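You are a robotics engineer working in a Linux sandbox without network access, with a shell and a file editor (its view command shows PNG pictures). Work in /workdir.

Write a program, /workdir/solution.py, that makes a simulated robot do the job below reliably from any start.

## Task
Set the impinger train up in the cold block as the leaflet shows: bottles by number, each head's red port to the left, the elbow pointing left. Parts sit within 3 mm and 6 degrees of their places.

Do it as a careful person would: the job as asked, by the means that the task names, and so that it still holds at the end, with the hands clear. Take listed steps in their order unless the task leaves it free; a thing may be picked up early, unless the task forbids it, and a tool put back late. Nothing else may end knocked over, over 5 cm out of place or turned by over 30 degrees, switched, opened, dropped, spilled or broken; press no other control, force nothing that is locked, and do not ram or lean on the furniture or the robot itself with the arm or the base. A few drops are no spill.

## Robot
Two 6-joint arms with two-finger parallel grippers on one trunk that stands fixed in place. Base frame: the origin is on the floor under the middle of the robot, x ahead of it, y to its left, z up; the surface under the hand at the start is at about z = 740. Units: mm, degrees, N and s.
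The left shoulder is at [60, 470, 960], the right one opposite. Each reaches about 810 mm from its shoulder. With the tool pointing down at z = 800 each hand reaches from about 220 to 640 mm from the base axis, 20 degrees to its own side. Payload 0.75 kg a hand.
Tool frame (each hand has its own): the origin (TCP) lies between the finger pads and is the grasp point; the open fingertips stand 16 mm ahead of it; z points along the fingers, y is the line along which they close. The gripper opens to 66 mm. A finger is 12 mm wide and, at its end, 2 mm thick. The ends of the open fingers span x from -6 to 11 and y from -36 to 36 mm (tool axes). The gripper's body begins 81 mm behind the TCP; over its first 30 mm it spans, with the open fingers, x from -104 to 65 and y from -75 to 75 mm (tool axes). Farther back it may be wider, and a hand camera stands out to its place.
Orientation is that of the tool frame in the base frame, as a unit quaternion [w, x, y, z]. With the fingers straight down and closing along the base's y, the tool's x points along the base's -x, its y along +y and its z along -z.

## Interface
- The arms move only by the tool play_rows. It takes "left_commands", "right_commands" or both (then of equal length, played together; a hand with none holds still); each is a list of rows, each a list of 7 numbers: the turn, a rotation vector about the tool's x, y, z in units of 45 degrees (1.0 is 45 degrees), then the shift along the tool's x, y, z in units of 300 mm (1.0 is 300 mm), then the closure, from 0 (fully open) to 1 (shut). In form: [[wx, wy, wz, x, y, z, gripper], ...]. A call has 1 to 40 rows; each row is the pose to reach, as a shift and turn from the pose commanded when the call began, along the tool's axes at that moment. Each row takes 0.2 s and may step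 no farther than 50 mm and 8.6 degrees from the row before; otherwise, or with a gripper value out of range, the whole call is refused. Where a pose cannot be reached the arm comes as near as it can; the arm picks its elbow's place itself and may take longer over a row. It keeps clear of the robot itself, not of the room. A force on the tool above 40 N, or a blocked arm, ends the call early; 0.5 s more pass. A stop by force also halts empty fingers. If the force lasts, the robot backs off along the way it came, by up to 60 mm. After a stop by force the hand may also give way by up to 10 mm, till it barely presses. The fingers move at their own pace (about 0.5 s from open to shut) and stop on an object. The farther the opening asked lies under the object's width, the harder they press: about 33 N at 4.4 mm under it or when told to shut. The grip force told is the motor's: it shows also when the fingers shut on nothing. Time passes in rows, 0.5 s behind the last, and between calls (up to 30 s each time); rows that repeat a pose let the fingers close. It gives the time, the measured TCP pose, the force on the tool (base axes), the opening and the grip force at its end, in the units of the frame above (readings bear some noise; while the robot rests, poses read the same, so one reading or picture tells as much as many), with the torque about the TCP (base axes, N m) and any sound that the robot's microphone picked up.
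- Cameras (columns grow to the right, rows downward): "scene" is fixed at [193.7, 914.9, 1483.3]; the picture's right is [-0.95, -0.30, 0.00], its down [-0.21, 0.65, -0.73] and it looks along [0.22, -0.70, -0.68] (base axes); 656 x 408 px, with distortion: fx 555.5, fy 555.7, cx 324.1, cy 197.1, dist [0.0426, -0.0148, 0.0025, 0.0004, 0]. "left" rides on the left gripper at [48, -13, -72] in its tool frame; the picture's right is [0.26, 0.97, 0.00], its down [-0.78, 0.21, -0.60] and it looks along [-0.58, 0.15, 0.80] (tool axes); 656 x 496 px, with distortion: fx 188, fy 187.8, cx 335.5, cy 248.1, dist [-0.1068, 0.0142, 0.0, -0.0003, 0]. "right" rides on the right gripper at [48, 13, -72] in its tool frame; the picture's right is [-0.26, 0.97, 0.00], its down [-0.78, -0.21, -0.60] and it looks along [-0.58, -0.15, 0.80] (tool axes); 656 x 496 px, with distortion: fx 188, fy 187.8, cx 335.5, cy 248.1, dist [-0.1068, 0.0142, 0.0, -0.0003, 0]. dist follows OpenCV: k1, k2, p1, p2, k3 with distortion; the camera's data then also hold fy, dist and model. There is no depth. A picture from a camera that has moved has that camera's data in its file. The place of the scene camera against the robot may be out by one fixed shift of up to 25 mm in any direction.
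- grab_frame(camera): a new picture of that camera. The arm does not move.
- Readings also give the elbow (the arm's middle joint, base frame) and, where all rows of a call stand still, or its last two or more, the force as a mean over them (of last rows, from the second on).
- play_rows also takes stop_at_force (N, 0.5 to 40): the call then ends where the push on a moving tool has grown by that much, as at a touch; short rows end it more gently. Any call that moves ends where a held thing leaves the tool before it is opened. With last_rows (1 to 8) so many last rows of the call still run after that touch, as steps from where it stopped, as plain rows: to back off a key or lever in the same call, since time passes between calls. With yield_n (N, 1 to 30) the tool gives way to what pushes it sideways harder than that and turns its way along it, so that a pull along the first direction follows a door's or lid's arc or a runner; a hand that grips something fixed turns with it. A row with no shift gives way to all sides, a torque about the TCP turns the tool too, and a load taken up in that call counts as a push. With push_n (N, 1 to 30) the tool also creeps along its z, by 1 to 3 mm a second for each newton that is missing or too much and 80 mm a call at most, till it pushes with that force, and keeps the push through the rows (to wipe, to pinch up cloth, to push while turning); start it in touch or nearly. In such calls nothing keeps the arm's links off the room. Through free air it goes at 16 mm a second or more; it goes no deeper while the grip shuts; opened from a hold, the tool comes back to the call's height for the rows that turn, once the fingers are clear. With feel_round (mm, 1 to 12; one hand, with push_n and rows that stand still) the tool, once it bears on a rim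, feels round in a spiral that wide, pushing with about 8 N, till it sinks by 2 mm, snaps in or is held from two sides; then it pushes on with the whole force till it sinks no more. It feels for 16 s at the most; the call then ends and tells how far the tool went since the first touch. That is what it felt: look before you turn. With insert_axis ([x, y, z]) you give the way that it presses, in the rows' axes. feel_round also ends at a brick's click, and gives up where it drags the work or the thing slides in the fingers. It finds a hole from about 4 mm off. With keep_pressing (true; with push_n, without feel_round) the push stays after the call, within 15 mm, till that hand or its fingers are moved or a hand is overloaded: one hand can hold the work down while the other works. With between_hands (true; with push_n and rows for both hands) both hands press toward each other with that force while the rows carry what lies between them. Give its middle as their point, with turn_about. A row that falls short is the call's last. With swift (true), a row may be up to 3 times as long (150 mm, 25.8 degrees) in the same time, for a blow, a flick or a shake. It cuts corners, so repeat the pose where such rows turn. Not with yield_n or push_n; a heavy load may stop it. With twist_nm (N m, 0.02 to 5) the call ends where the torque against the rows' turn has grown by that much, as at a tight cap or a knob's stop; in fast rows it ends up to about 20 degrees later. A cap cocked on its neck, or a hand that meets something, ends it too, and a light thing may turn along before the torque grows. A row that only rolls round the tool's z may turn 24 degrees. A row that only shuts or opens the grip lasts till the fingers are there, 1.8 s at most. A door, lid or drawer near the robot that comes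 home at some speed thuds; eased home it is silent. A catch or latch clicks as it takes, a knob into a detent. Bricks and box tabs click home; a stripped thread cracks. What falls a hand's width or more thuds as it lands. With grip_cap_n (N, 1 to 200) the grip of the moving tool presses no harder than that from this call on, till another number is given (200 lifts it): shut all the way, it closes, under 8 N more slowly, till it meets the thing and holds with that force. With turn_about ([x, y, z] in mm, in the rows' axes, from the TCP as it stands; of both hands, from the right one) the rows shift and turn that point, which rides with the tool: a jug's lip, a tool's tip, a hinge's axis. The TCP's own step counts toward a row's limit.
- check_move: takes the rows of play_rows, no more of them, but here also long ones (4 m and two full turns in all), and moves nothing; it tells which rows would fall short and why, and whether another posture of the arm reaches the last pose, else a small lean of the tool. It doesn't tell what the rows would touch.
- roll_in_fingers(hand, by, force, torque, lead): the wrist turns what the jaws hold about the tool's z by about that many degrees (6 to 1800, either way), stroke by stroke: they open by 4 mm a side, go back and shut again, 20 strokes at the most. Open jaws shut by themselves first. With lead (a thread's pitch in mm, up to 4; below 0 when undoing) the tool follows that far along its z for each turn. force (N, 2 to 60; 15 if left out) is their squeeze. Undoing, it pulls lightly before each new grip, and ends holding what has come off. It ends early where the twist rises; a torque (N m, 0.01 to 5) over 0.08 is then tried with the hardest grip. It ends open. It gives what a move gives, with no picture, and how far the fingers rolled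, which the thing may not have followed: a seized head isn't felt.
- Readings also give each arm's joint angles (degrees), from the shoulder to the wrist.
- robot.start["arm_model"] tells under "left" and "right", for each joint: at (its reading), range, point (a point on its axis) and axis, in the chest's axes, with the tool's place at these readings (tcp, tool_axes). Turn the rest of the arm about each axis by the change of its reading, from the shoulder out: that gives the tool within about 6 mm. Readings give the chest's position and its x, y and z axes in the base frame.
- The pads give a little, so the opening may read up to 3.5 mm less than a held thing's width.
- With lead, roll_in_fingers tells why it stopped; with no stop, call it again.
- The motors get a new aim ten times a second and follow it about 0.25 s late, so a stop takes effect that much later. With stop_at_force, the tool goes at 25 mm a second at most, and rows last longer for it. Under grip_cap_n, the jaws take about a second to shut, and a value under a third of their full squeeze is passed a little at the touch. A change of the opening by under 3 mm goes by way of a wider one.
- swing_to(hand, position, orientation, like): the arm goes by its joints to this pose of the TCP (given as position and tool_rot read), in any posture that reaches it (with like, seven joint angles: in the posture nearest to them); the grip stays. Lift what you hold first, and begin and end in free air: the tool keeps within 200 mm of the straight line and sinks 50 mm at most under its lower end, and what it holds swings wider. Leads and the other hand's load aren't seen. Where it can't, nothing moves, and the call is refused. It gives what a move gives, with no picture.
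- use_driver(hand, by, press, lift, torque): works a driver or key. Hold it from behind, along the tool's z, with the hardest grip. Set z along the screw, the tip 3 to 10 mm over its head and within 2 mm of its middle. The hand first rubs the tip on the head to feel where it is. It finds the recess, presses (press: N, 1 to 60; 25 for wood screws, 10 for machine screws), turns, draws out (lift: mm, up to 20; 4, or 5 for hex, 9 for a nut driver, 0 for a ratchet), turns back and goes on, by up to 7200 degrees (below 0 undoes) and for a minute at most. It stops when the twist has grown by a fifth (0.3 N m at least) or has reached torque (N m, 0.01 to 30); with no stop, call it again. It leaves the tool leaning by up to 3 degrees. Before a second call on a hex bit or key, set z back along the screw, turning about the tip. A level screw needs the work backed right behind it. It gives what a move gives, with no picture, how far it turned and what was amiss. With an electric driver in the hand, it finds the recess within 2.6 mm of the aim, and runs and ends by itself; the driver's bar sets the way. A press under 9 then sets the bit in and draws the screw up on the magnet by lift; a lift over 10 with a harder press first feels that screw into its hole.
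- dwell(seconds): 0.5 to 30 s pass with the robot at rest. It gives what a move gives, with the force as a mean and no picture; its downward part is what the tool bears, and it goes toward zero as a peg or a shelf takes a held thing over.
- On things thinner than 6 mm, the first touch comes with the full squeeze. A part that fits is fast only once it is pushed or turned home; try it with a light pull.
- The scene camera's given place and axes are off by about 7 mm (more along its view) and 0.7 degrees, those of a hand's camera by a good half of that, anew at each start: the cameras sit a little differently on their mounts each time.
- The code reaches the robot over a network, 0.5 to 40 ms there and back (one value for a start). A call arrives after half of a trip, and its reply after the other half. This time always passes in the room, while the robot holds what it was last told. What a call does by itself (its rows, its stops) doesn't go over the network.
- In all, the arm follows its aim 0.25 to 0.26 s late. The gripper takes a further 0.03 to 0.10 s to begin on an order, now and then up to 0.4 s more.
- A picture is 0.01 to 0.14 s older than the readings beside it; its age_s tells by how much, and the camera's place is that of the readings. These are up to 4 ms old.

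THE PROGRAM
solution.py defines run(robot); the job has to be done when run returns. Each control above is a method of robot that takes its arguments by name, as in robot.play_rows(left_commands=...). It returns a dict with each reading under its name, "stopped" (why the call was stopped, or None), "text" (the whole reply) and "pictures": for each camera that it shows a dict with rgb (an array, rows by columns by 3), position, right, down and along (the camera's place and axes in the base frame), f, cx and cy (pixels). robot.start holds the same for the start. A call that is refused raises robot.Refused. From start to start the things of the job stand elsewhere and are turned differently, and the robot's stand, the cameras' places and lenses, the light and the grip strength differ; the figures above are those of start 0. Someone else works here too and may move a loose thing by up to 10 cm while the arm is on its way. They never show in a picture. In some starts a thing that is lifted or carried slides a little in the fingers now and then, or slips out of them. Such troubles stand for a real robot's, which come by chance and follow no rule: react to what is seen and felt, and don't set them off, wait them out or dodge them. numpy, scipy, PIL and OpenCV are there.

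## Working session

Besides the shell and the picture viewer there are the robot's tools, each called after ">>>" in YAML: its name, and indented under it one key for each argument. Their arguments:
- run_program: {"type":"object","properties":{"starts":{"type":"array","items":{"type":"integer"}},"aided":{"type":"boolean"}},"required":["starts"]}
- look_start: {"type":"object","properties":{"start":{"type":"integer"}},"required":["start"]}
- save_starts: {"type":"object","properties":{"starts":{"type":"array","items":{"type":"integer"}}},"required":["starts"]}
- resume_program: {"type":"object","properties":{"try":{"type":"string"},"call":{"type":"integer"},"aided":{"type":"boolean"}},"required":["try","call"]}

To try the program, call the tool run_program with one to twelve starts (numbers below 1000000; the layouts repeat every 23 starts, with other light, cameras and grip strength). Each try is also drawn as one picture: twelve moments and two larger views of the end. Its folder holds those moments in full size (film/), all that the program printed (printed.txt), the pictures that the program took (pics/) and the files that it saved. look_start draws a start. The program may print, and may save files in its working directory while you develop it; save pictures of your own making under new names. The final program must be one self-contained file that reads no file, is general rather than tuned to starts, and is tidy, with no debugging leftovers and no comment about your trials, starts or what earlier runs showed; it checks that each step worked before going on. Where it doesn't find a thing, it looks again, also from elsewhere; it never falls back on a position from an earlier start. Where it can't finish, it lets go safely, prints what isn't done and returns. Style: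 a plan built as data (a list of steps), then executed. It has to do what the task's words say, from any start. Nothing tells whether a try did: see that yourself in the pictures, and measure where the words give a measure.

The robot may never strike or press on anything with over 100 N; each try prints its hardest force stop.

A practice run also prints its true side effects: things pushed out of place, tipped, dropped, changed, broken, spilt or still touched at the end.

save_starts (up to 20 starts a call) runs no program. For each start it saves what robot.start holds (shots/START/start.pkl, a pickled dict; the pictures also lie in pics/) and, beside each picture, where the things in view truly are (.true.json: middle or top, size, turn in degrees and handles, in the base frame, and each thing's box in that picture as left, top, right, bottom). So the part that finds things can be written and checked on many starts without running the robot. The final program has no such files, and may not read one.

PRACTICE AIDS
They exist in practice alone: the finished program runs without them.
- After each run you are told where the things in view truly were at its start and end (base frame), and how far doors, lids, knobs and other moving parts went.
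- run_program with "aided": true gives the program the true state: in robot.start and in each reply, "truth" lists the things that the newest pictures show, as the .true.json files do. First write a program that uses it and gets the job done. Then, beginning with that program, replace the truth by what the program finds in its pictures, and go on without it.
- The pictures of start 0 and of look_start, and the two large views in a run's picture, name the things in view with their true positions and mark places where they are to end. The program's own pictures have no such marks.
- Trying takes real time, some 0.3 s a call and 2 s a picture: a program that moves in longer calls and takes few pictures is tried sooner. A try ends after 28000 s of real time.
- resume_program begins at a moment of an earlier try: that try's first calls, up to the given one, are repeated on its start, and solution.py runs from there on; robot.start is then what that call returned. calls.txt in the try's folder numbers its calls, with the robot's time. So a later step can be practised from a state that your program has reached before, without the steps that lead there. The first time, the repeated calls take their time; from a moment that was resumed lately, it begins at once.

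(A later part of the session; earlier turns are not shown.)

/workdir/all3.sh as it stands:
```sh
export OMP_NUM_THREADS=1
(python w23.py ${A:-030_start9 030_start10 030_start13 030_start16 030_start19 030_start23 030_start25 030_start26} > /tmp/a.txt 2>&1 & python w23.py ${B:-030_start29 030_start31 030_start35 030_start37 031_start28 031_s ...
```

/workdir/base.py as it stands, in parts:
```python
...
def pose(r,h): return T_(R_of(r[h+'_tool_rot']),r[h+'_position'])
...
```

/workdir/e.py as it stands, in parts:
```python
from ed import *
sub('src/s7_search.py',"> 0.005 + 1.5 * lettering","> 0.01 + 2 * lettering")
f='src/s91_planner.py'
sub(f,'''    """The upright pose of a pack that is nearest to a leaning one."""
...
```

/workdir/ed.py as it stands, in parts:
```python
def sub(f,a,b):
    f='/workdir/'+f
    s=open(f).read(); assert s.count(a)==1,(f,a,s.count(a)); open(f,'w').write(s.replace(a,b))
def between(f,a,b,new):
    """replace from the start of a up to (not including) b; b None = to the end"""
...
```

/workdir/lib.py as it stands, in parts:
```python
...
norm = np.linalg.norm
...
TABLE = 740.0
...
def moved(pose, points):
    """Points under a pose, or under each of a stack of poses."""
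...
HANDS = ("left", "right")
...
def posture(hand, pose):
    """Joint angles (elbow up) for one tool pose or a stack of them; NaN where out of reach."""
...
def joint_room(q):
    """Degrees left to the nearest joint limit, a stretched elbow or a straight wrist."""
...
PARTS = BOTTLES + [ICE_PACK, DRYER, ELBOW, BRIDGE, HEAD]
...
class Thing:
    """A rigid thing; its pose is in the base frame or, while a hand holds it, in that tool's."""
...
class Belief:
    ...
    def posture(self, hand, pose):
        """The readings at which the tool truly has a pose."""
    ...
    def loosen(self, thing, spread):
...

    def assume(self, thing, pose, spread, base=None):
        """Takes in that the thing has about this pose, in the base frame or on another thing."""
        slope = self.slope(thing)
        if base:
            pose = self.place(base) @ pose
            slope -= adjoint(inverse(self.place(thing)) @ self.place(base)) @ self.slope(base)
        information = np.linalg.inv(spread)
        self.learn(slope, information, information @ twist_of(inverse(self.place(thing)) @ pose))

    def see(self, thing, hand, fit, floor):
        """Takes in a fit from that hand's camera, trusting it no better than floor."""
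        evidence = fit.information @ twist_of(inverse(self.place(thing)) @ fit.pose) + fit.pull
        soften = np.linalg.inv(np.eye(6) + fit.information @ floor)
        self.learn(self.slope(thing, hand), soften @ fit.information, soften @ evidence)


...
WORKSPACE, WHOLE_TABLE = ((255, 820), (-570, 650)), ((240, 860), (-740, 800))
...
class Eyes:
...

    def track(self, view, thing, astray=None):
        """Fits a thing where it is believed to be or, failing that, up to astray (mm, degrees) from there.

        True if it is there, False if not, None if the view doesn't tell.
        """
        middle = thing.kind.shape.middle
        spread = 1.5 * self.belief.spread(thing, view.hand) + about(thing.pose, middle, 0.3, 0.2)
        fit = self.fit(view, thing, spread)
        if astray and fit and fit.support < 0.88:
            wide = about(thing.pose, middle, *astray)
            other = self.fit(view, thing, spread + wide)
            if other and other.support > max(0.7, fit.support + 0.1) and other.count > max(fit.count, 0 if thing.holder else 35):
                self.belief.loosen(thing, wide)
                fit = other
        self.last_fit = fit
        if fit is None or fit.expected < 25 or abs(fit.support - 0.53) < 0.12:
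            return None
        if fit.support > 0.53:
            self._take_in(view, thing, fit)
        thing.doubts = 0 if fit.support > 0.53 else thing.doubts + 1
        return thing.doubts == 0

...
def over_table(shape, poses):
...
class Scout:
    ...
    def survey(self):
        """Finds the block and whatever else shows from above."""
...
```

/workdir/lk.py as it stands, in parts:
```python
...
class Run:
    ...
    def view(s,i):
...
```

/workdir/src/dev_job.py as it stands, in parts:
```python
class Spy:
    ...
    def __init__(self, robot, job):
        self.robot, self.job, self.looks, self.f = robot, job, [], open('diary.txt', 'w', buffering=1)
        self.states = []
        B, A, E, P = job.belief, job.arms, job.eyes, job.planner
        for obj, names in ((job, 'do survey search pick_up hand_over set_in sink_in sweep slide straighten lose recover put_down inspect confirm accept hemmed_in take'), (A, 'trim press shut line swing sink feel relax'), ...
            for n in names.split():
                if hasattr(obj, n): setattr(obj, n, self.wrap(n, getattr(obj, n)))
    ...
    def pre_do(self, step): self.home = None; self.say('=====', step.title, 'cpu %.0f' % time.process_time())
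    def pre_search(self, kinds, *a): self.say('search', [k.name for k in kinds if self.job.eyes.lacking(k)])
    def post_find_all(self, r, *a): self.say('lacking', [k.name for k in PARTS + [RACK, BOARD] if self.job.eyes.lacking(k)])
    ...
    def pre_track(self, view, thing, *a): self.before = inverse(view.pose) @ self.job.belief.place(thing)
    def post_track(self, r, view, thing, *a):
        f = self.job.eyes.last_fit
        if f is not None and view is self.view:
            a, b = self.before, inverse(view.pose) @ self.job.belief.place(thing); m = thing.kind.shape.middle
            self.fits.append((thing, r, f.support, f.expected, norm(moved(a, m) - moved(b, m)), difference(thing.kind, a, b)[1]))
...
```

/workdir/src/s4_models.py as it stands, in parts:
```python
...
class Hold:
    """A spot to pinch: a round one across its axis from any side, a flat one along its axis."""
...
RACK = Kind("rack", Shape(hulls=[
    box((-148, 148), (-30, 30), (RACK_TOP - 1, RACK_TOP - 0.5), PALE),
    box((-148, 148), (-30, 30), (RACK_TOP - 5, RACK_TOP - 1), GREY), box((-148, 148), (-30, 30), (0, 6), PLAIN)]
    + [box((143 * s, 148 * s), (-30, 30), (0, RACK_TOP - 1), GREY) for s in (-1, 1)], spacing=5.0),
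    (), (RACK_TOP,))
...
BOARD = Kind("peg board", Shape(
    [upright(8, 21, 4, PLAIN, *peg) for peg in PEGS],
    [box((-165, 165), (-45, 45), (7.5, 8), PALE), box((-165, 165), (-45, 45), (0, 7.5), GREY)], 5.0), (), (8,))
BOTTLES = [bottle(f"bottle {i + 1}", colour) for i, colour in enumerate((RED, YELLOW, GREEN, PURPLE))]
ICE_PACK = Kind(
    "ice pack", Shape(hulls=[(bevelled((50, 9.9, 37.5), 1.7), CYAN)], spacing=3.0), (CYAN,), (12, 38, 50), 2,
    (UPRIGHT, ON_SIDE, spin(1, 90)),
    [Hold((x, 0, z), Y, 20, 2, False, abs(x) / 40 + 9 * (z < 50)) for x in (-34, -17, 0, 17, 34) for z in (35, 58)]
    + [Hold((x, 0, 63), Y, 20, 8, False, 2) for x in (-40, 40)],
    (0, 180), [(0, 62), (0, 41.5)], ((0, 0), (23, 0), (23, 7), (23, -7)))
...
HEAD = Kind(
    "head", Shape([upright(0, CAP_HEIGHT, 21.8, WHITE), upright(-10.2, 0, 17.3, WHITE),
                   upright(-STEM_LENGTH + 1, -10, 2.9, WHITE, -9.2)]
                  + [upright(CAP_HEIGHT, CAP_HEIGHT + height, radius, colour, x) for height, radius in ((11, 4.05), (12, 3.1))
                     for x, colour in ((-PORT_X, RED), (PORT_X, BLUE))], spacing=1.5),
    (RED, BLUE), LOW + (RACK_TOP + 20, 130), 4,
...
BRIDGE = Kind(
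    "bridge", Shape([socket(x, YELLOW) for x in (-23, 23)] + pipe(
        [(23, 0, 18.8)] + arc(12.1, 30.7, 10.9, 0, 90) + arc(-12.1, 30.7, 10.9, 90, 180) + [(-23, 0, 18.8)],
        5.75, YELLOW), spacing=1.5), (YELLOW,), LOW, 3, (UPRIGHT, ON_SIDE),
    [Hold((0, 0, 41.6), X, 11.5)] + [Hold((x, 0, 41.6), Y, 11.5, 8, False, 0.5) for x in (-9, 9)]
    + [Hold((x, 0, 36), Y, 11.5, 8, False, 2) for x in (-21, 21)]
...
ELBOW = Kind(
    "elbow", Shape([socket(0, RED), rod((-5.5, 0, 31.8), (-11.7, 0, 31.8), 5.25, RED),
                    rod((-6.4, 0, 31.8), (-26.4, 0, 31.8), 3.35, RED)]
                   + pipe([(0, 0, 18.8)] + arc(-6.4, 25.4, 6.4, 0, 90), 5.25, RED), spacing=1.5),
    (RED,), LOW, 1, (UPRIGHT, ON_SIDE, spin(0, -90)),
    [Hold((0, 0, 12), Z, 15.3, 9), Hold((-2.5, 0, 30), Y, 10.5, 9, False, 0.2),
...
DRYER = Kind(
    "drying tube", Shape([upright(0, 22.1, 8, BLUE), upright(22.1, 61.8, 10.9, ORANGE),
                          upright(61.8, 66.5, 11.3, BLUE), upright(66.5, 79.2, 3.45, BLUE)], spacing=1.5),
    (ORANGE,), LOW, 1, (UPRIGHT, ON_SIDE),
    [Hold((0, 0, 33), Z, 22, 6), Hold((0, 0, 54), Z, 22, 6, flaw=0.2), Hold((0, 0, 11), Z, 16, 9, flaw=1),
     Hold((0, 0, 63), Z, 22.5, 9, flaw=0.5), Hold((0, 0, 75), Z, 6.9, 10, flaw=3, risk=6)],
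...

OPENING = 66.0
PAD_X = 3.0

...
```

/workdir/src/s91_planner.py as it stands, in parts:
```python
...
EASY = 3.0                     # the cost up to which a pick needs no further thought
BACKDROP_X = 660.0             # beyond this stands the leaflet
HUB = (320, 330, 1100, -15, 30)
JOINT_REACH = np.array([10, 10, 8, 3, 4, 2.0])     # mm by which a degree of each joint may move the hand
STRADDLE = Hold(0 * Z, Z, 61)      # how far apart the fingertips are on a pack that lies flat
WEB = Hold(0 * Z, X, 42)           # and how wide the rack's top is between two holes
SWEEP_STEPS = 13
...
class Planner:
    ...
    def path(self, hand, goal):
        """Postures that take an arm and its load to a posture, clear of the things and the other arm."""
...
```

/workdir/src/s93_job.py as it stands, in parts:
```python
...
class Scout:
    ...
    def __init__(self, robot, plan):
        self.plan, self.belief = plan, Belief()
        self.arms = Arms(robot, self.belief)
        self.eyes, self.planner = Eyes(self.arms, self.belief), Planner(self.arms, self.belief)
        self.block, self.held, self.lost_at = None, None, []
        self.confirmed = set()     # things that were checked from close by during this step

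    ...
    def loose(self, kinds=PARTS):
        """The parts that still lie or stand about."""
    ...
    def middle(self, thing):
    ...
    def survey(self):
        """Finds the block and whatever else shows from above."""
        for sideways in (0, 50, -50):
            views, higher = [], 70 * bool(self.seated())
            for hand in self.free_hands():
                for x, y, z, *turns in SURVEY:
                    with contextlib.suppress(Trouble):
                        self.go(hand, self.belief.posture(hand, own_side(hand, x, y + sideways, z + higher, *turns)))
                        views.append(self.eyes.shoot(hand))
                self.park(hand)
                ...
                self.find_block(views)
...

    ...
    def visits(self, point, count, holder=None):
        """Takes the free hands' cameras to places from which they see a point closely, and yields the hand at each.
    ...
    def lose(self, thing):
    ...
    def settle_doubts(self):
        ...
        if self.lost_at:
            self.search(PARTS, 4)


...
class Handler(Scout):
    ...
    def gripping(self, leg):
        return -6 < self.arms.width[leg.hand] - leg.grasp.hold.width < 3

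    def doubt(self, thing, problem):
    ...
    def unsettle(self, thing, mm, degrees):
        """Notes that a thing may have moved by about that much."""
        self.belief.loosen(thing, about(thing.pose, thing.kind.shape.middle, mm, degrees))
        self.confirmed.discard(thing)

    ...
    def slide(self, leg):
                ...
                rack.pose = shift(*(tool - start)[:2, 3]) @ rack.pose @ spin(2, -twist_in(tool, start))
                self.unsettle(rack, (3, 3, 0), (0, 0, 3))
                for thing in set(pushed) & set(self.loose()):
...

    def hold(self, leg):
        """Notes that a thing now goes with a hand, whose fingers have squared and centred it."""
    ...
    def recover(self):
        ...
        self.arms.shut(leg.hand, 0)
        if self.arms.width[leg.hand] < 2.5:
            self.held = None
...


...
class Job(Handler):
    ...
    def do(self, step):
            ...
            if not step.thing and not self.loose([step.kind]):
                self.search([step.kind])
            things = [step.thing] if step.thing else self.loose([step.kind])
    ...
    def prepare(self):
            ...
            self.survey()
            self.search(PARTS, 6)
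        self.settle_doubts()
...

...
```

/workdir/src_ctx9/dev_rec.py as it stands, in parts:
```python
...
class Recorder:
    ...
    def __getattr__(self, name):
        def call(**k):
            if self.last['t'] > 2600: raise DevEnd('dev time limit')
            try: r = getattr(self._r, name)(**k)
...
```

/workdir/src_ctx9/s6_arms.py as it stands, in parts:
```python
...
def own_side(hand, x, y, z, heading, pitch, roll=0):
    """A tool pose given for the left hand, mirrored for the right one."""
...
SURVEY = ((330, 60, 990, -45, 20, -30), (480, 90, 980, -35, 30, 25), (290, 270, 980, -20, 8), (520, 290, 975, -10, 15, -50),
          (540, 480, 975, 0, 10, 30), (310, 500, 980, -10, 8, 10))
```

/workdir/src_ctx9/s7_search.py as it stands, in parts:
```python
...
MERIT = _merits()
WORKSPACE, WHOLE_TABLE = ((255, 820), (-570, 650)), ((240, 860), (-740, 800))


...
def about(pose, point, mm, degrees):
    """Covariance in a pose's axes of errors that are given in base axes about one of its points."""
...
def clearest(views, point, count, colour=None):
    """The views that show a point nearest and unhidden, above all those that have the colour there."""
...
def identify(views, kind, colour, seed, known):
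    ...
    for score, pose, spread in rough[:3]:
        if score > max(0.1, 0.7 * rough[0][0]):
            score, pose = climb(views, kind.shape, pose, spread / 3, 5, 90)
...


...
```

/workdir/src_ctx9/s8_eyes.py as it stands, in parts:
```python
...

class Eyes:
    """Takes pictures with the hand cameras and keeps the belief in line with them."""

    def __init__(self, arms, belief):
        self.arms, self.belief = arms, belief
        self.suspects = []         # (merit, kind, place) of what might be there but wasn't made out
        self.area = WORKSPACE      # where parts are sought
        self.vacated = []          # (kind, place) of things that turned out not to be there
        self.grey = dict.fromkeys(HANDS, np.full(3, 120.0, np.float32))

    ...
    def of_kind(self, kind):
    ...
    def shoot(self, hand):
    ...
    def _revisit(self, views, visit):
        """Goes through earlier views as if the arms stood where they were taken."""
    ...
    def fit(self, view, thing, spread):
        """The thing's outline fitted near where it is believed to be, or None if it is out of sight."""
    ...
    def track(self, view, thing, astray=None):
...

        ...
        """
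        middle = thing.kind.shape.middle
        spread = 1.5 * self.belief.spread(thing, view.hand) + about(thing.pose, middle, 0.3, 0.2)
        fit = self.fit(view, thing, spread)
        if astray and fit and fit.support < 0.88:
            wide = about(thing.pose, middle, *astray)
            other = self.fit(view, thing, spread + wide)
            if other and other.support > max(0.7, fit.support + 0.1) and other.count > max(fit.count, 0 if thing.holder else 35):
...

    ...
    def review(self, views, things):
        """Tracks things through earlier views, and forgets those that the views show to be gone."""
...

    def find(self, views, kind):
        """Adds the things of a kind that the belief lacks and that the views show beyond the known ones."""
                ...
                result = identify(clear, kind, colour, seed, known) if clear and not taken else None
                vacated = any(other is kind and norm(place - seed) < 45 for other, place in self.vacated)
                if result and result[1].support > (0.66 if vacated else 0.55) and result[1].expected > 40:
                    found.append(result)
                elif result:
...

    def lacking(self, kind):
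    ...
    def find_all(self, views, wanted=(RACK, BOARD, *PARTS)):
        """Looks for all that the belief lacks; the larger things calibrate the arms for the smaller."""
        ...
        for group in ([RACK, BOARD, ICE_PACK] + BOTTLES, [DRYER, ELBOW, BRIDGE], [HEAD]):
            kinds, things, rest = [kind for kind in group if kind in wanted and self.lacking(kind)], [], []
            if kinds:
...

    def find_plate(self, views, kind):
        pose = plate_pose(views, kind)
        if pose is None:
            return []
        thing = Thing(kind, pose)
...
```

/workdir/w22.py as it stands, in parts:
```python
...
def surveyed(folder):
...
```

```bash
cd /workdir && cat > /tmp/e2.py <<'E'
import sys; sys.path.insert(0,'/workdir')
from ed import *
P='src/s91_planner.py'; J='src/s93_job.py'; E='src/s8_eyes.py'; S='src/s7_search.py'
sub(P,"WEB = Hold(0 * Z, X, 42) ","WEB = Hold(0 * Z, X, 38) ")
sub(J,"        return -6 < self.arms.width[leg.hand] - leg.grasp.hold.width < 3\n","        return max(leg.grasp.hold.width - 6, EMPTY) < self.arms.width[leg.hand] < leg.grasp.hold.width + 3\n")
sub(J,"        if self.arms.width[leg.hand] < 2.5:","        if self.arms.width[leg.hand] < EMPTY:")
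sub('src/s4_models.py',"OPENING = 66.0\n","OPENING, EMPTY = 66.0, 2.5      # the widest opening, and that under which the fingers hold nothing\n")
sub(E,'''class Eyes:
''','''def slack(thing, mm, degrees):
    """Covariance of a thing that may have moved by about that much. What rests on the table stays on it."""
    shape = thing.kind.shape
    if not thing.kind.holds:
        return about(thing.pose, shape.middle, (mm, mm, 0.1), (0.05, 0.05, degrees / 2))
    resting = not thing.holder and over_table(shape, thing.pose[None])[0] < 6
    return about(thing.pose, shape.middle, (mm, mm, min(mm, 1.5) if resting else mm), degrees)


class Eyes:
''')
sub(E,"            wide = about(thing.pose, middle, *astray)\n","            wide = slack(thing, *astray)\n")
sub(E,'''        middle = thing.kind.shape.middle
        spread = 1.5 * self.belief.spread(thing, view.hand) + about(thing.pose, middle, 0.3, 0.2)
''','''        spread = 1.5 * self.belief.spread(thing, view.hand) + about(thing.pose, thing.kind.shape.middle, 0.3, 0.2)
''')
sub(J,"        self.belief.loosen(thing, about(thing.pose, thing.kind.shape.middle, mm, degrees))\n","        self.belief.loosen(thing, slack(thing, mm, degrees))\n")
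sub(J,"self.unsettle(rack, (3, 3, 0), (0, 0, 3))","self.unsettle(rack, 3, 6)")
sub(S,"score > max(0.1, 0.7 * rough[0][0])","score > max(0.02, 0.7 * rough[0][0])")
sub(E,'''    def find(self, views, kind):''','''    def borne_out(self, views, kind, pose):
        """Whether two single views show a thing near a pose, each allowing for its own errors."""
        thing, fits = Thing(kind, pose), []
        spread = slack(thing, 2.5, 3)
        self._revisit(views, lambda view: fits.append(self.fit(view, thing, spread + self.belief.spread(thing, view.hand))))
        return sum(fit.support > 0.8 and fit.expected > 40 for fit in fits if fit) >= 2

    def find(self, views, kind):''')
between(E,"                vacated = any(","                    found.append(result)",'''                suspicious = seed[0] > BACKDROP_X + 30 or any(other is kind and norm(place - seed) < 45 for other, place in self.vacated)
                support = result[1].support * (result[1].expected > 40) if result else 0
                if support > (0.68 if suspicious else 0.55) or (support > 0.35 and self.borne_out(clear, kind, result[1].pose)):
''')
between(E,"        self.suspects = []\n        for group","            kinds, things, rest",'''        self.suspects = []
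        for group in ([RACK], [ICE_PACK, *BOTTLES], [BOARD], [*BOTTLES, DRYER, ELBOW, BRIDGE], [HEAD]):
''')
sub(E,"        if pose is None:\n","        if pose is None or not self.borne_out(clearest(views, pose[:3, 3], 5), kind, pose):\n")
sub(P,"BACKDROP_X = 660.0             # beyond this stands the leaflet\n","")
sub(S,"WORKSPACE, WHOLE_TABLE = ((255, 820), (-570, 650)), ((240, 860), (-740, 800))\n","WORKSPACE, WHOLE_TABLE = ((245, 820), (-570, 650)), ((230, 860), (-740, 800))\nBACKDROP_X = 660.0             # beyond this stands the leaflet\n")
E
python /tmp/e2.py && python build.py && bash all3.sh
```

```text
030_start9 19s lack [] board [[527.0, -371.0]] 
030_start10 26s lack ['head*1'] board [[402.0, -223.0]] 
030_start13 22s lack [] board [[473.0, -207.0]] 
030_start16 18s lack [] board [[428.0, -219.0]] 
030_start19 18s lack [] board [[476.0, -367.0]] 
030_start23 18s lack [] board [[562.0, -157.0]] 
030_start25 26s lack ['head*1'] board [[428.0, -222.0]] 
030_start26 23s lack ['head*1'] board [[474.0, -179.0]] 
030_start29 20s lack [] board [[478.0, -224.0]] 
030_start31 27s lack [] board [[479.0, -322.0]] 
030_start35 18s lack [] board [[510.0, -261.0]] FALSE ('head', [666.0, -124.0, 763.0])
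030_start37 19s lack ['ice pack*1'] board [[492.0, -402.0]] 
031_start28 25s lack ['bridge*1', 'head*2'] board [[481.0, -223.0]] 
031_start33 24s lack ['head*1'] board [[401.0, -223.0]] 
031_start50 28s lack [] board [[484.0, -272.0]] 
031_start58 25s lack ['head*1'] board [[510.0, -261.0]] 
```

```bash
cd /workdir && export OMP_NUM_THREADS=1 && cat > w24.py <<'E'
from w22 import *
for arg in sys.argv[1:]:
    folder,name=arg.split(':'); J=surveyed(folder); old=lib.identify; bo=J.eyes.borne_out; ft=J.eyes.fit
    def ident(views,kind,colour,seed,known):
        r=old(views,kind,colour,seed,known)
        if kind.name.startswith(name) and r: print(folder,kind.name,seed.round(),round(float(r[0]),2),round(r[1].support,2),int(r[1].expected),moved(r[1].pose,kind.shape.middle).round(),r[1].pose[:3,2].round(1))
        return r
    def b(views,kind,pose):
        fits=[]
        def f(*a): fits.append(ft(*a)); return fits[-1]
        J.eyes.fit=f; r=bo(views,kind,pose); J.eyes.fit=ft
        if kind.name.startswith(name): print('    borne',r,['%.2f/%d'%(x.support,x.expected) for x in fits if x])
        return r
    lib.identify=ident; J.eyes.borne_out=b; J.survey(); lib.identify=old
E
(python w24.py 030_start37:ice 031_start28:bri 031_start28:head > /tmp/a.txt 2>&1 & python w24.py 030_start35:head 031_start33:head 030_start26:head > /tmp/b.txt 2>&1; wait); cat /tmp/a.txt /tmp/b.txt
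```

```text
030_start37 ice pack [665. -65. 773.] 1.25 0.76 836 [661. -63. 777.] [0. 0. 1.]
030_start37 ice pack [620. 360. 774.] 0.9 0.52 708 [613. 362. 778.] [-0. -0.  1.]
    borne False ['0.99/170']
030_start37 ice pack [ 740. -155.  786.] 0.73 0.33 853 [707. -58. 742.] [-0.2 -1.  -0. ]
031_start28 bridge [ 380. -235.  781.] 1.18 0.91 548 [ 379. -232.  772.] [-0. -0.  1.]
031_start28 bridge [ 720. -285.  781.] 0.96 0.67 682 [ 722. -284.  763.] [-0.1  0.   1. ]
    borne False []
031_start28 bridge [ 540. -295.  772.] 1.21 0.85 581 [ 533. -295.  763.] [-0. -0.  1.]
031_start28 bridge [440.  90. 761.] 0.14 0.07 88 [443. 112. 763.] [-0.1  0.1  1. ]
031_start28 head [380. 130. 761.] 0.39 0.26 58 [429. 138. 768.] [-1.  -0.2  0.1]
031_start28 head [415. -15. 762.] 1.11 0.78 800 [423. -64. 760.] [-0.3  0.9  0.1]
031_start28 head [770. 130. 802.] 0.53 0.51 610 [735. 143. 771.] [ 0.8 -0.  -0.6]
    borne False []
031_start28 head [ 280. -170.  763.] 0.91 0.67 1044 [ 291. -120.  752.] [ 0.1 -1.   0.3]
031_start28 head [745.  10. 780.] 0.43 0.32 957 [762.  59. 777.] [-0.1 -1.   0.3]
031_start28 head [785. -45. 870.] 0.22 0.16 1019 [817. -77. 757.] [-0.9  0.3  0.3]
031_start28 head [740. -35. 794.] 0.43 0.24 964 [792. -57. 823.] [-0.6  0.4 -0.7]
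031_start28 head [735. -60. 789.] 0.29 0.15 1090 [787. -62. 793.] [-1.   0.2  0. ]
031_start28 head [740.  -5. 791.] 0.32 0.16 987 [767. -34. 827.] [-0.5  0.6 -0.6]
031_start28 head [795. -30. 757.] 0.22 0.09 1191 [835.   2. 767.] [-0.9 -0.5 -0.1]
031_start28 head [745.  55. 775.] 0.45 0.32 1032 [765.  20. 804.] [-0.3  0.7 -0.6]
031_start28 head [370. 130. 750.] 1.05 0.89 18 [421. 151. 753.] [-0.8 -0.5  0.1]
031_start28 head [560.  10. 747.] 0.22 0.18 149 [550.  37. 793.] [ 0.5 -0.5 -0.7]
031_start28 head [510.  40. 749.] 0.3 0.26 87 [511.  75. 788.] [ 0.2 -0.7 -0.7]
031_start28 head [665. 335. 763.] 0.49 0.42 217 [697. 307. 790.] [-0.6  0.1 -0.8]
    borne False ['0.36/85']
030_start35 head [500.  -5. 763.] 1.38 0.95 1004 [508. -55. 757.] [-0.4  0.9  0.2]
030_start35 head [375.  30. 762.] 0.14 0.01 193 [328.  44. 755.] [1.  0.1 0.2]
030_start35 head [ 465. -125.  853.] 1.16 0.9 336 [ 463. -135.  805.] [0.1 0.  1. ]
030_start35 head [765. -85. 870.] 0.2 0.1 1061 [ 811. -106.  757.] [-1.   0.1 -0. ]
030_start35 head [ 615. -110.  770.] 0.79 0.76 134 [ 666. -124.  763.] [-1.   0.   0.2]
030_start35 head [730.  85. 802.] 0.49 0.47 640 [689.  95. 775.] [ 0.8  0.  -0.6]
    borne False ['0.53/209', '0.61/150']
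030_start35 head [720. -30. 779.] 0.46 0.28 1123 [745. -31. 822.] [-0.5 -0.3 -0.8]
030_start35 head [ 300. -155.  765.] 1.18 0.91 1042 [ 328. -116.  758.] [-0.3 -0.9  0.2]
031_start33 head [ 505. -105.  853.] 1.16 0.86 594 [ 504. -114.  806.] [0.1 0.  1. ]
031_start33 head [385. 210. 764.] 0.24 0.13 98 [400. 156. 765.] [-0.1  1.   0.1]
031_start33 head [ 360. -105.  853.] 1.14 0.86 472 [ 358. -116.  808.] [0. 0. 1.]
031_start33 head [ 435. -105.  853.] 1.11 0.84 249 [ 430. -117.  806.] [0.1 0.  1. ]
031_start33 head [750. -25. 870.] 0.22 0.11 1185 [786.  -5. 765.] [-0.8 -0.7 -0. ]
031_start33 head [700.  30. 778.] 0.42 0.26 1056 [727.  42. 815.] [-0.5 -0.5 -0.7]
031_start33 head [715. 225. 790.] 0.52 0.49 585 [685. 198. 821.] [ 0.6  0.1 -0.8]
    borne False ['0.50/102', '0.33/93']
031_start33 head [710.  10. 789.] 0.37 0.19 1174 [737. -12. 823.] [-0.7  0.5 -0.5]
031_start33 head [710. -65. 790.] 0.43 0.21 1045 [755. -82. 830.] [-0.7  0.2 -0.7]
031_start33 head [765. -35. 751.] 0.27 0.12 1103 [794. -52. 806.] [-0.6  0.3 -0.8]
031_start33 head [700.  70. 771.] 0.49 0.34 1022 [698.  25. 752.] [0.2 1.  0.2]
031_start33 head [400.   0. 758.] 0.88 0.72 112 [389. -54. 762.] [0.1 1.  0.2]
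031_start33 head [405.  65. 764.] 0.44 0.27 141 [439.  31. 768.] [-0.7  0.7  0.1]
031_start33 head [720.  90. 754.] 0.53 0.5 618 [670.  68. 788.] [ 0.7  0.1 -0.7]
    borne False ['0.44/179', '0.52/144']
031_start33 head [430. 205. 765.] 0.17 0.11 205 [399. 245. 759.] [ 0.6 -0.8  0.2]
030_start26 head [505. -55. 853.] 1.14 0.85 640 [504. -70. 807.] [0.1 0.  1. ]
030_start26 head [430. -55. 855.] 1.11 0.76 712 [434. -68. 806.] [-0.  0.  1.]
030_start26 head [425.  15. 766.] 1.07 0.78 970 [377.  28. 759.] [ 1.  -0.1  0.2]
030_start26 head [755. 100. 770.] 0.45 0.34 1067 [760. 154. 770.] [-0.2 -1.   0.1]
030_start26 head [745. 300. 790.] 0.48 0.45 498 [698. 284. 827.] [ 0.8 -0.1 -0.6]
    borne False ['0.52/202', '0.48/96', '0.66/94']
030_start26 head [795.  45. 762.] 0.3 0.17 1001 [826.  33. 810.] [-0.7  0.  -0.7]
030_start26 head [765.  15. 781.] 0.37 0.22 919 [792.  16. 837.] [-0.7  0.  -0.7]
030_start26 head [735.  20. 797.] 0.38 0.21 856 [791.  -9. 833.] [-0.5  0.3 -0.8]
030_start26 head [735.  45. 798.] 0.34 0.15 1010 [772.  53. 845.] [-0.5  0.2 -0.9]
030_start26 head [740.  95. 792.] 0.34 0.17 1139 [773.  62. 823.] [-0.4  0.6 -0.7]
030_start26 head [770.  80. 777.] 0.3 0.17 1041 [788. 122. 805.] [-0.2 -0.7 -0.7]
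030_start26 head [815.  75. 751.] 0.26 0.11 1068 [835.  63. 790.] [-0.5  0.5 -0.7]
030_start26 head [735. 145. 772.] 0.54 0.44 952 [737. 115. 809.] [ 0.2  0.7 -0.6]
    borne False ['0.33/280']
030_start26 head [560. 175. 756.] 0.4 0.3 27 [585. 224. 756.] [-0.6 -0.7  0.2]
030_start26 head [565. 100. 757.] 0.32 0.26 18 [592.  65. 759.] [-0.5  0.8  0.1]
```

```bash
cd /workdir && grep -n "def borne_out" -A8 src/s8_eyes.py && grep -n "suspicious" src/s8_eyes.py && grep -n "def slack" src/s8_eyes.py && grep -n "^SURVEY" -A2 src/s6_arms.py && grep -n "def search" -A22 src/s93_job.py && ls runs | tail -4
```

```text
136:    def borne_out(self, views, kind, pose):
137-        """Whether two single views show a thing near a pose, each allowing for its own errors."""
138-        thing, fits = Thing(kind, pose), []
139-        spread = slack(thing, 2.5, 3)
140-        self._revisit(views, lambda view: fits.append(self.fit(view, thing, spread + self.belief.spread(thing, view.hand))))
141-        return sum(fit.support > 0.8 and fit.expected > 40 for fit in fits if fit) >= 2
142-
143-    def find(self, views, kind):
144-        """Adds the things of a kind that the belief lacks and that the views show beyond the known ones."""
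151:                suspicious = seed[0] > BACKDROP_X + 30 or any(other is kind and norm(place - seed) < 45 for other, place in self.vacated)
153:                if support > (0.68 if suspicious else 0.55) or (support > 0.35 and self.borne_out(clear, kind, result[1].pose)):
9:def slack(thing, mm, degrees):
216:SURVEY = ((330, 60, 990, -45, 20, -30), (480, 90, 980, -35, 30, 25), (290, 270, 980, -20, 8), (520, 290, 975, -10, 15, -50),
217-          (540, 480, 975, 0, 10, 30), (310, 500, 980, -10, 8, 10))
85:    def search(self, kinds, most=40):
86-        """Looks closely for things of these kinds: where they were lost, by the rack, then all over the table."""
87-        spots = self.lost_at + [seed for merit, kind, seed in sorted(self.eyes.suspects, key=lambda s: -s[0])
88-                                if merit > 0.5 and kind in kinds][:3]
89-        spots += [moved(rack.pose, np.array([x, y, 20.0])) for rack in self.eyes.of_kind(RACK)
90-                  for x in (120, -100, 10) for y in (70 * np.sign(rack.pose[1, 1]),)]
91-        grid = [np.array([x, y, TABLE + 20]) for x in (340, 500, 660) for y in range(-640, 700, 160)]
92-        spots += sorted(grid, key=lambda p: norm(p - spots[0]) if spots else 0)
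93-        for count, spot in enumerate(spots[:most]):
94-            self.eyes.area = WHOLE_TABLE if self.lost_at or count > 5 else WORKSPACE
95-            if count == len(self.lost_at) > 0 and any(map(self.eyes.lacking, kinds)):
96-                self.survey()
97-            if not any(map(self.eyes.lacking, kinds)):
98-                break
99-            views = [self.eyes.shoot(hand) for hand in self.visits(spot, 3)]
100-            if views:
101-                self.eyes.review(views, self.loose())
102-                self.eyes.find_all(views, PARTS)
103-        self.lost_at = []
104-
105-    def lose(self, thing):
106-        self.lost_at.insert(0, np.r_[self.middle(thing)[:2], TABLE + 25])
107-        self.eyes.vacated.append((thing.kind, self.middle(thing)))
031_start28
031_start33
031_start50
031_start58
```

```bash
cd /workdir && cat > /tmp/e3.py <<'E'
import sys; sys.path.insert(0,'/workdir')
from ed import *
J='src/s93_job.py'; E='src/s8_eyes.py'
sub(E,"(0.68 if suspicious else 0.55)","(0.66 if suspicious else 0.55)")
sub(E,'''Whether two single views show''','''Whether single views show''')
sub(E,"        return sum(fit.support > 0.8 and fit.expected > 40 for fit in fits if fit) >= 2\n",
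"        return sum((fit.support > 0.8 and fit.expected > 40) + (fit.support > 0.95 and fit.expected > 120) for fit in fits if fit) >= 2\n")
between('src/s6_arms.py',"SURVEY = (",None,'''SURVEY = ((330, 60, 990, -45, 20, -30), (480, 90, 980, -35, 30, 25), (290, 270, 980, -20, 8), (400, 280, 985, 0, 0, -120),
          (460, 360, 985, 0, 10, -60), (520, 290, 975, -10, 15, -50), (540, 480, 975, 0, 10, 30), (310, 500, 980, -10, 8, 10))
''')
between(J,"    def search(self, kinds, most=40):","    def lose(self",'''    def places_to_search(self, kinds, everywhere):
        """Spots to look at closely, the likeliest first; None stands for the whole table from above."""
        yield from self.lost_at + [None] * bool(self.lost_at)
        yield from [seed for merit, kind, seed in sorted(self.eyes.suspects, key=lambda s: -s[0]) if merit > 0.5 and kind in kinds][:3]
        spots = [moved(rack.pose, np.array([x, 70, 20]) * np.sign(np.diag(rack.pose)[:3]))
                 for rack in self.eyes.of_kind(RACK) for x in (140, -100, 20)]
        grid = [np.array([x, y, TABLE + 35]) for x in (320, 480, 640) for y in range(-640, 700, 160)] * everywhere
        grid.sort(key=lambda spot: norm(spot - (self.lost_at or [self.middle(self.block)])[0]))
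        for spot in spots + [None] * everywhere + grid:
            yield None if spot is None else spot + self.rng.uniform(-1, 1, 3) * (25, 25, 10)

    def search(self, kinds, everywhere=False):
        """Looks for things of these kinds till none is lacking."""
        self.eyes.area = WHOLE_TABLE if self.lost_at or everywhere else WORKSPACE
        for spot in self.places_to_search(kinds, everywhere):
            if not any(map(self.eyes.lacking, kinds)) or (everywhere and self.loose(kinds)):
                break
            if spot is None:
                self.survey()
                continue
            views = [self.eyes.shoot(hand) for hand in self.visits(spot, 3)]
            if views:
                self.eyes.review(views, self.loose())
                self.eyes.find_all(views, PARTS)
        self.lost_at = []

''')
sub(J,"            self.search(PARTS, 4)","            self.search(PARTS)")
sub(J,"            self.search(PARTS, 6)","            self.search(PARTS)")
sub(J,"self.search([step.kind])","self.search([step.kind], everywhere=True)")
sub(J,"        for sideways in (0, 50, -50):","        for sideways in self.rng.uniform(-50, 50, 3) * (bool(self.block), 1, 1):")
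sub(J,"        self.block, self.held, self.lost_at = None, None, []\n","        self.block, self.held, self.lost_at, self.rng = None, None, [], np.random.default_rng(0)\n")
sub('src/dev_job.py',"def pre_search(self, kinds, *a):","def pre_search(self, kinds, *a, **k):")
E
python /tmp/e3.py && export OMP_NUM_THREADS=1 && python build.py && python - <<'E'
from lk import *
for s in SURVEY: print([float(joint_room(posture(h,own_side(h,s[0],s[1]+d,s[2]+u,*s[3:]))).round()) for h in HANDS[:1] for d in (0,-50,50) for u in (0,70)], posture('left',own_side('left',*s)).round())
E
./dd.sh 031_start50 864 1100 150 | grep -v "trim" | awk '/elbow onto head 1/{f=1} f' | head -60
```

```text
[42.0, 42.0, 38.0, 38.0, 45.0, 45.0] [58. 14. 87. -5. 59. 45.]
[41.0, 46.0, 39.0, 31.0, 37.0, 50.0] [ 44.  23.  78.  -6.  49. -14.]
[57.0, 47.0, 50.0, 46.0, 53.0, 46.0] [ 43. -13. 120.  -3.  66.  24.]
[26.0, 26.0, 20.0, 20.0, 33.0, 33.0] [ 29.   7.  95.  -0.  77. 149.]
[59.0, 46.0, 58.0, 45.0, 58.0, 47.0] [17.  6. 98. -3. 67. 78.]
[52.0, 49.0, 48.0, 43.0, 54.0, 51.0] [23. 18. 83. -4. 64. 64.]
[52.0, 44.0, 51.0, 43.0, 51.0, 43.0] [ -1.  18.  82.   0.  70. -31.]
[49.0, 45.0, 49.0, 46.0, 51.0, 45.0] [ -9. -23. 129.   3.  67. -30.]
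2124.5 #981 ===== elbow onto head 1 cpu 275
2124.5 #981 route 10.5 right h0 o29 > left h2 o21 [ 385. -370.  739.] tilt 0 pitch 15 skew 0 [ 0.  0. 55.]
2134.5 #984   look colk:?1.00/19(0.0,0.0) elbw:1.00/55(0.3,0.1)
2138.2 #987   look elbw:1.00/61(0.2,0.2)
2143.3 #990   shut 15.3 15.4
2145.0 #992   look *elbw:0.98/51(0.5,0.8) colk:1.00/31(0.3,0.0)
2145.0 #992 route 9.0 right h0 o29 > left h2 o21
2150.3 #994   look *elbw:0.87/48(0.1,0.1) colk:0.94/54(1.7,0.2)
2158.7 #997   look colk:0.99/136(0.4,0.1) *elbw:?1.00/21(0.0,0.0)
2162.3 #1000   look colk:0.98/115(0.1,0.0) *elbw:1.00/27(0.8,0.3)
2166.9 #1002   shut 6.7 9.3
2170.2 #1005   look *elbw:0.88/60(0.4,0.1) colk:0.99/84(0.6,0.0)
2170.2 #1005 route 3.8 left h2 o21
2179.7 #1008   look *elbw:0.86/59(0.5,1.6) colk:0.97/63(0.6,0.0) head:0.86/122(1.6,3.9)
2181.3 #1010   look *elbw:0.88/60(0.4,1.3) colk:0.97/68(0.2,0.1) head:0.78/115(0.1,0.2)
2181.3 #1010   push_home pitch 89 q [  9.  42.  97.  94.  87. -66.]
2191.0 #1015     sink [ -0.7   0.9 -11.5  -0.1  -0.6   0. ] F [-3.3, 0.6, 7.9] 
2191.0 #1015 TROUBLE in do the elbow didn't go in
2191.9 #1016     line [  0.1   0.2 -18.7  -0.1   0.1  -1.1] F [4.1, 0.0, -3.4] 
2193.1 #1017     line [  0.4  -0.3 -35.9   0.1  -0.1  -2.8] F [4.0, 0.4, -2.8] 
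2195.0 #1018   shut 0 9.3
2195.0 #1019   look *elbw:0.89/61(0.1,0.1) colk:0.95/63(0.1,0.0)
2195.0 #1019 ===== elbow onto head 1 cpu 279
2195.0 #1019 route 5.8 left h2 o21
2196.9 #1021   look *elbw:0.88/60(0.1,0.2) colk:0.97/63(0.1,0.0) head:0.84/132(0.2,0.2)
2198.6 #1023   look *elbw:0.83/60(0.0,0.1) colk:0.97/68(0.1,0.0) head:0.77/122(0.1,0.1)
2198.6 #1023   push_home pitch 89 q [  8.  43.  95.  92.  87. -64.]
2200.8 #1024     sink [ -0.6   0.  -11.1  -0.4  -0.9  -0.1] F [-2.5, 1.2, 6.4] 
2200.8 #1024 TROUBLE in do the elbow didn't go in
2201.7 #1025     line [ -0.9   0.2 -17.8  -0.3   0.3  -0. ] F [4.5, -0.7, -2.8] 
2202.8 #1026     line [ -0.6   0.2 -36.3  -0.2   0.5   0. ] F [4.3, -0.9, -2.8] 
2204.7 #1027   shut 0 9.3
2204.7 #1028   look *elbw:0.92/60(0.1,0.1) colk:0.97/64(0.2,0.0)
2204.7 #1028 ===== elbow onto head 1 cpu 281
2204.7 #1028 route 7.8 left h2 o21
2206.7 #1030   look *elbw:0.87/61(0.1,0.2) colk:0.97/64(0.1,0.0) head:0.81/130(0.1,0.1)
2208.2 #1032   look *elbw:0.83/59(0.0,0.1) colk:0.94/70(0.1,0.0) head:0.79/121(0.2,0.1)
2208.2 #1032   push_home pitch 89 q [  8.  43.  95.  92.  87. -64.]
2227.5 #1042     sink [ 0.4 -0.6 -4.3 -1.5 -1.2  0.4] F [-3.3, 1.3, 2.9] 
2228.6 #1043     line [-0.8  0.6 -0.9  0.3 -0.1 -0. ] F [-3.4, 1.3, 6.1] 
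2230.6 #1045     press 4 [-1.   0.1 -0.7  0.3 -0.2  0.1] F [0.5, 0.1, 1.9] 
2230.6 #1046   look *elbw:0.94/62(0.1,0.1) colk:0.97/70(0.2,0.0) head:0.96/54(0.8,0.1)
2234.0 #1048     line [ -5.7 -65.    1.1  -0.4   0.3   0.1] F [-3.5, -0.3, 1.1] 
2234.0 #1049   look colk:0.99/114(0.6,0.1) elbw:0.93/87(2.0,2.8)
2234.0 #1049   SEAT [ 1.2 -0.2 -0.1] 2.9 deg
2234.0 #1049 ===== drying tube onto head 4 cpu 283
2234.0 #1049 route 7.8 right h3 o36 [ 728. -160.  742.] tilt 1 pitch 52 skew 1 [ 0.  0. 55.]
2247.2 #1053   look drye:0.96/198(0.7,0.1)
2248.8 #1055   look drye:0.93/199(0.7,0.1)
2255.9 #1059   shut 22.5 21.7
2257.7 #1061   look *drye:0.81/183(0.7,1.3)
2257.7 #1061 route 1.0 right h3 o36
2262.4 #1063   look *drye:0.75/185(0.2,0.2) colk:?0.82/22(0.0,0.0) head:0.83/119(0.5,0.6)
2265.9 #1066   look *drye:0.75/177(0.1,0.1) colk:0.74/35(0.2,0.0) head:0.81/105(0.2,0.1)
2265.9 #1066   push_home pitch 53 q [ 32.  29.  84.  60.  45. -85.]
2272.0 #1069     sink [ 1.4  0.9 -4.8  0.3 -0.7 -0.2] F [-2.2, -0.4, 0.8] 
2273.1 #1070     line [-0.8  0.4 -1.3  0.   0.2 -0. ] F [-1.7, -1.5, 4.1] 
2275.1 #1072     press 0 [-0.7  0.  -1.2 -0.1  0.3 -0.2] F [2.5, 1.0, -1.3] 
2275.1 #1073   look *drye:0.67/184(0.3,0.5) colk:0.74/43(0.2,0.0) head:0.88/86(0.4,0.0)
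2278.9 #1075     line [  8.1  51.3 -43.5   0.    0.6  -0.5] F [4.1, 2.3, -0.6] 
```

```bash
cd /workdir && cat > /tmp/e4.py <<'E'
import sys; sys.path.insert(0,'/workdir')
from ed import *
E='src/s8_eyes.py'
sub(E,'''    def track(self, view, thing, astray=None):
        """Fits a thing where it is believed to be or, failing that, up to astray (mm, degrees) from there.

        True if it is there, False if not, None if the view doesn't tell.
        """
''','''    def locate(self, view, thing, astray):
        """Fits a thing where it is believed to be or, failing that, up to astray (mm, degrees) from there."""
''')
sub(E,'''                fit = other
        self.last_fit = fit
''','''                return other
        return fit

    def track(self, view, thing, astray=None):
        """Takes in what a view shows of a thing. True if it is there, False if not, None if the view doesn't tell."""
        fit = self.locate(view, thing, astray)
''')
between('src/s5_belief.py',"    def assume(","    def see(","")
D='src/dev_job.py'
sub(D,"'look track shoot find_all'","'look track locate shoot find_all'")
sub(D,"        f = self.job.eyes.last_fit\n","        f = self.last_fit\n")
sub(D,"    def post_track(","    def post_locate(self, r, *a): self.last_fit = r\n    def post_track(")
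sub(D,"self.last['t'] > 2600","x") if False else None
sub('src/dev_rec.py',"self.last['t'] > 2600","self.last['t'] > 3200")
E
python /tmp/e4.py && python build.py src/dev_rec.py src/dev_job.py && cat > unused.py <<'E'
import ast,re,collections
s=open('lib.py').read(); t=ast.parse(s); names=[]
for n in ast.walk(t):
    if isinstance(n,(ast.FunctionDef,ast.ClassDef)): names.append(n.name)
    if isinstance(n,(ast.Import,ast.ImportFrom)): names+=[a.asname or a.name for a in n.names]
for n in t.body:
    if isinstance(n,ast.Assign): names+=[x.id for g in n.targets for x in ast.walk(g) if isinstance(x,ast.Name)]
print('unused',[n for n in set(names) if len(re.findall(r'\b'+n+r'\b',s))<2])
for f in ast.walk(t):
    if isinstance(f,ast.FunctionDef):
        st={x.id for x in ast.walk(f) if isinstance(x,ast.Name) and isinstance(x.ctx,ast.Store)}|{a.arg for a in f.args.args}
        ld={x.id for x in ast.walk(f) if isinstance(x,ast.Name) and isinstance(x.ctx,ast.Load)}
        if st-ld-{'_','self'}: print(f.name,st-ld-{'_','self'})
import builtins
alln={x.id for x in ast.walk(t) if isinstance(x,ast.Name) and isinstance(x.ctx,ast.Store)}|{a.arg for f in ast.walk(t) if isinstance(f,ast.arguments) for a in f.args+[x for x in (f.vararg,f.kwarg) if x]}|set(names)|set(dir(builtins))|{h.name for h in ast.walk(t) if isinstance(h,ast.ExceptHandler)}
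print('undefined',{x.id for x in ast.walk(t) if isinstance(x,ast.Name)}-alln)
print('lines',s.count('\n'),'over 130:',sum(len(l)>130 for l in s.split('\n')),'over 120:',sum(len(l)>120 for l in s.split('\n')))
E
python unused.py
```

```text
unused []
undefined set()
lines 3008 over 130: 14 over 120: 57
```

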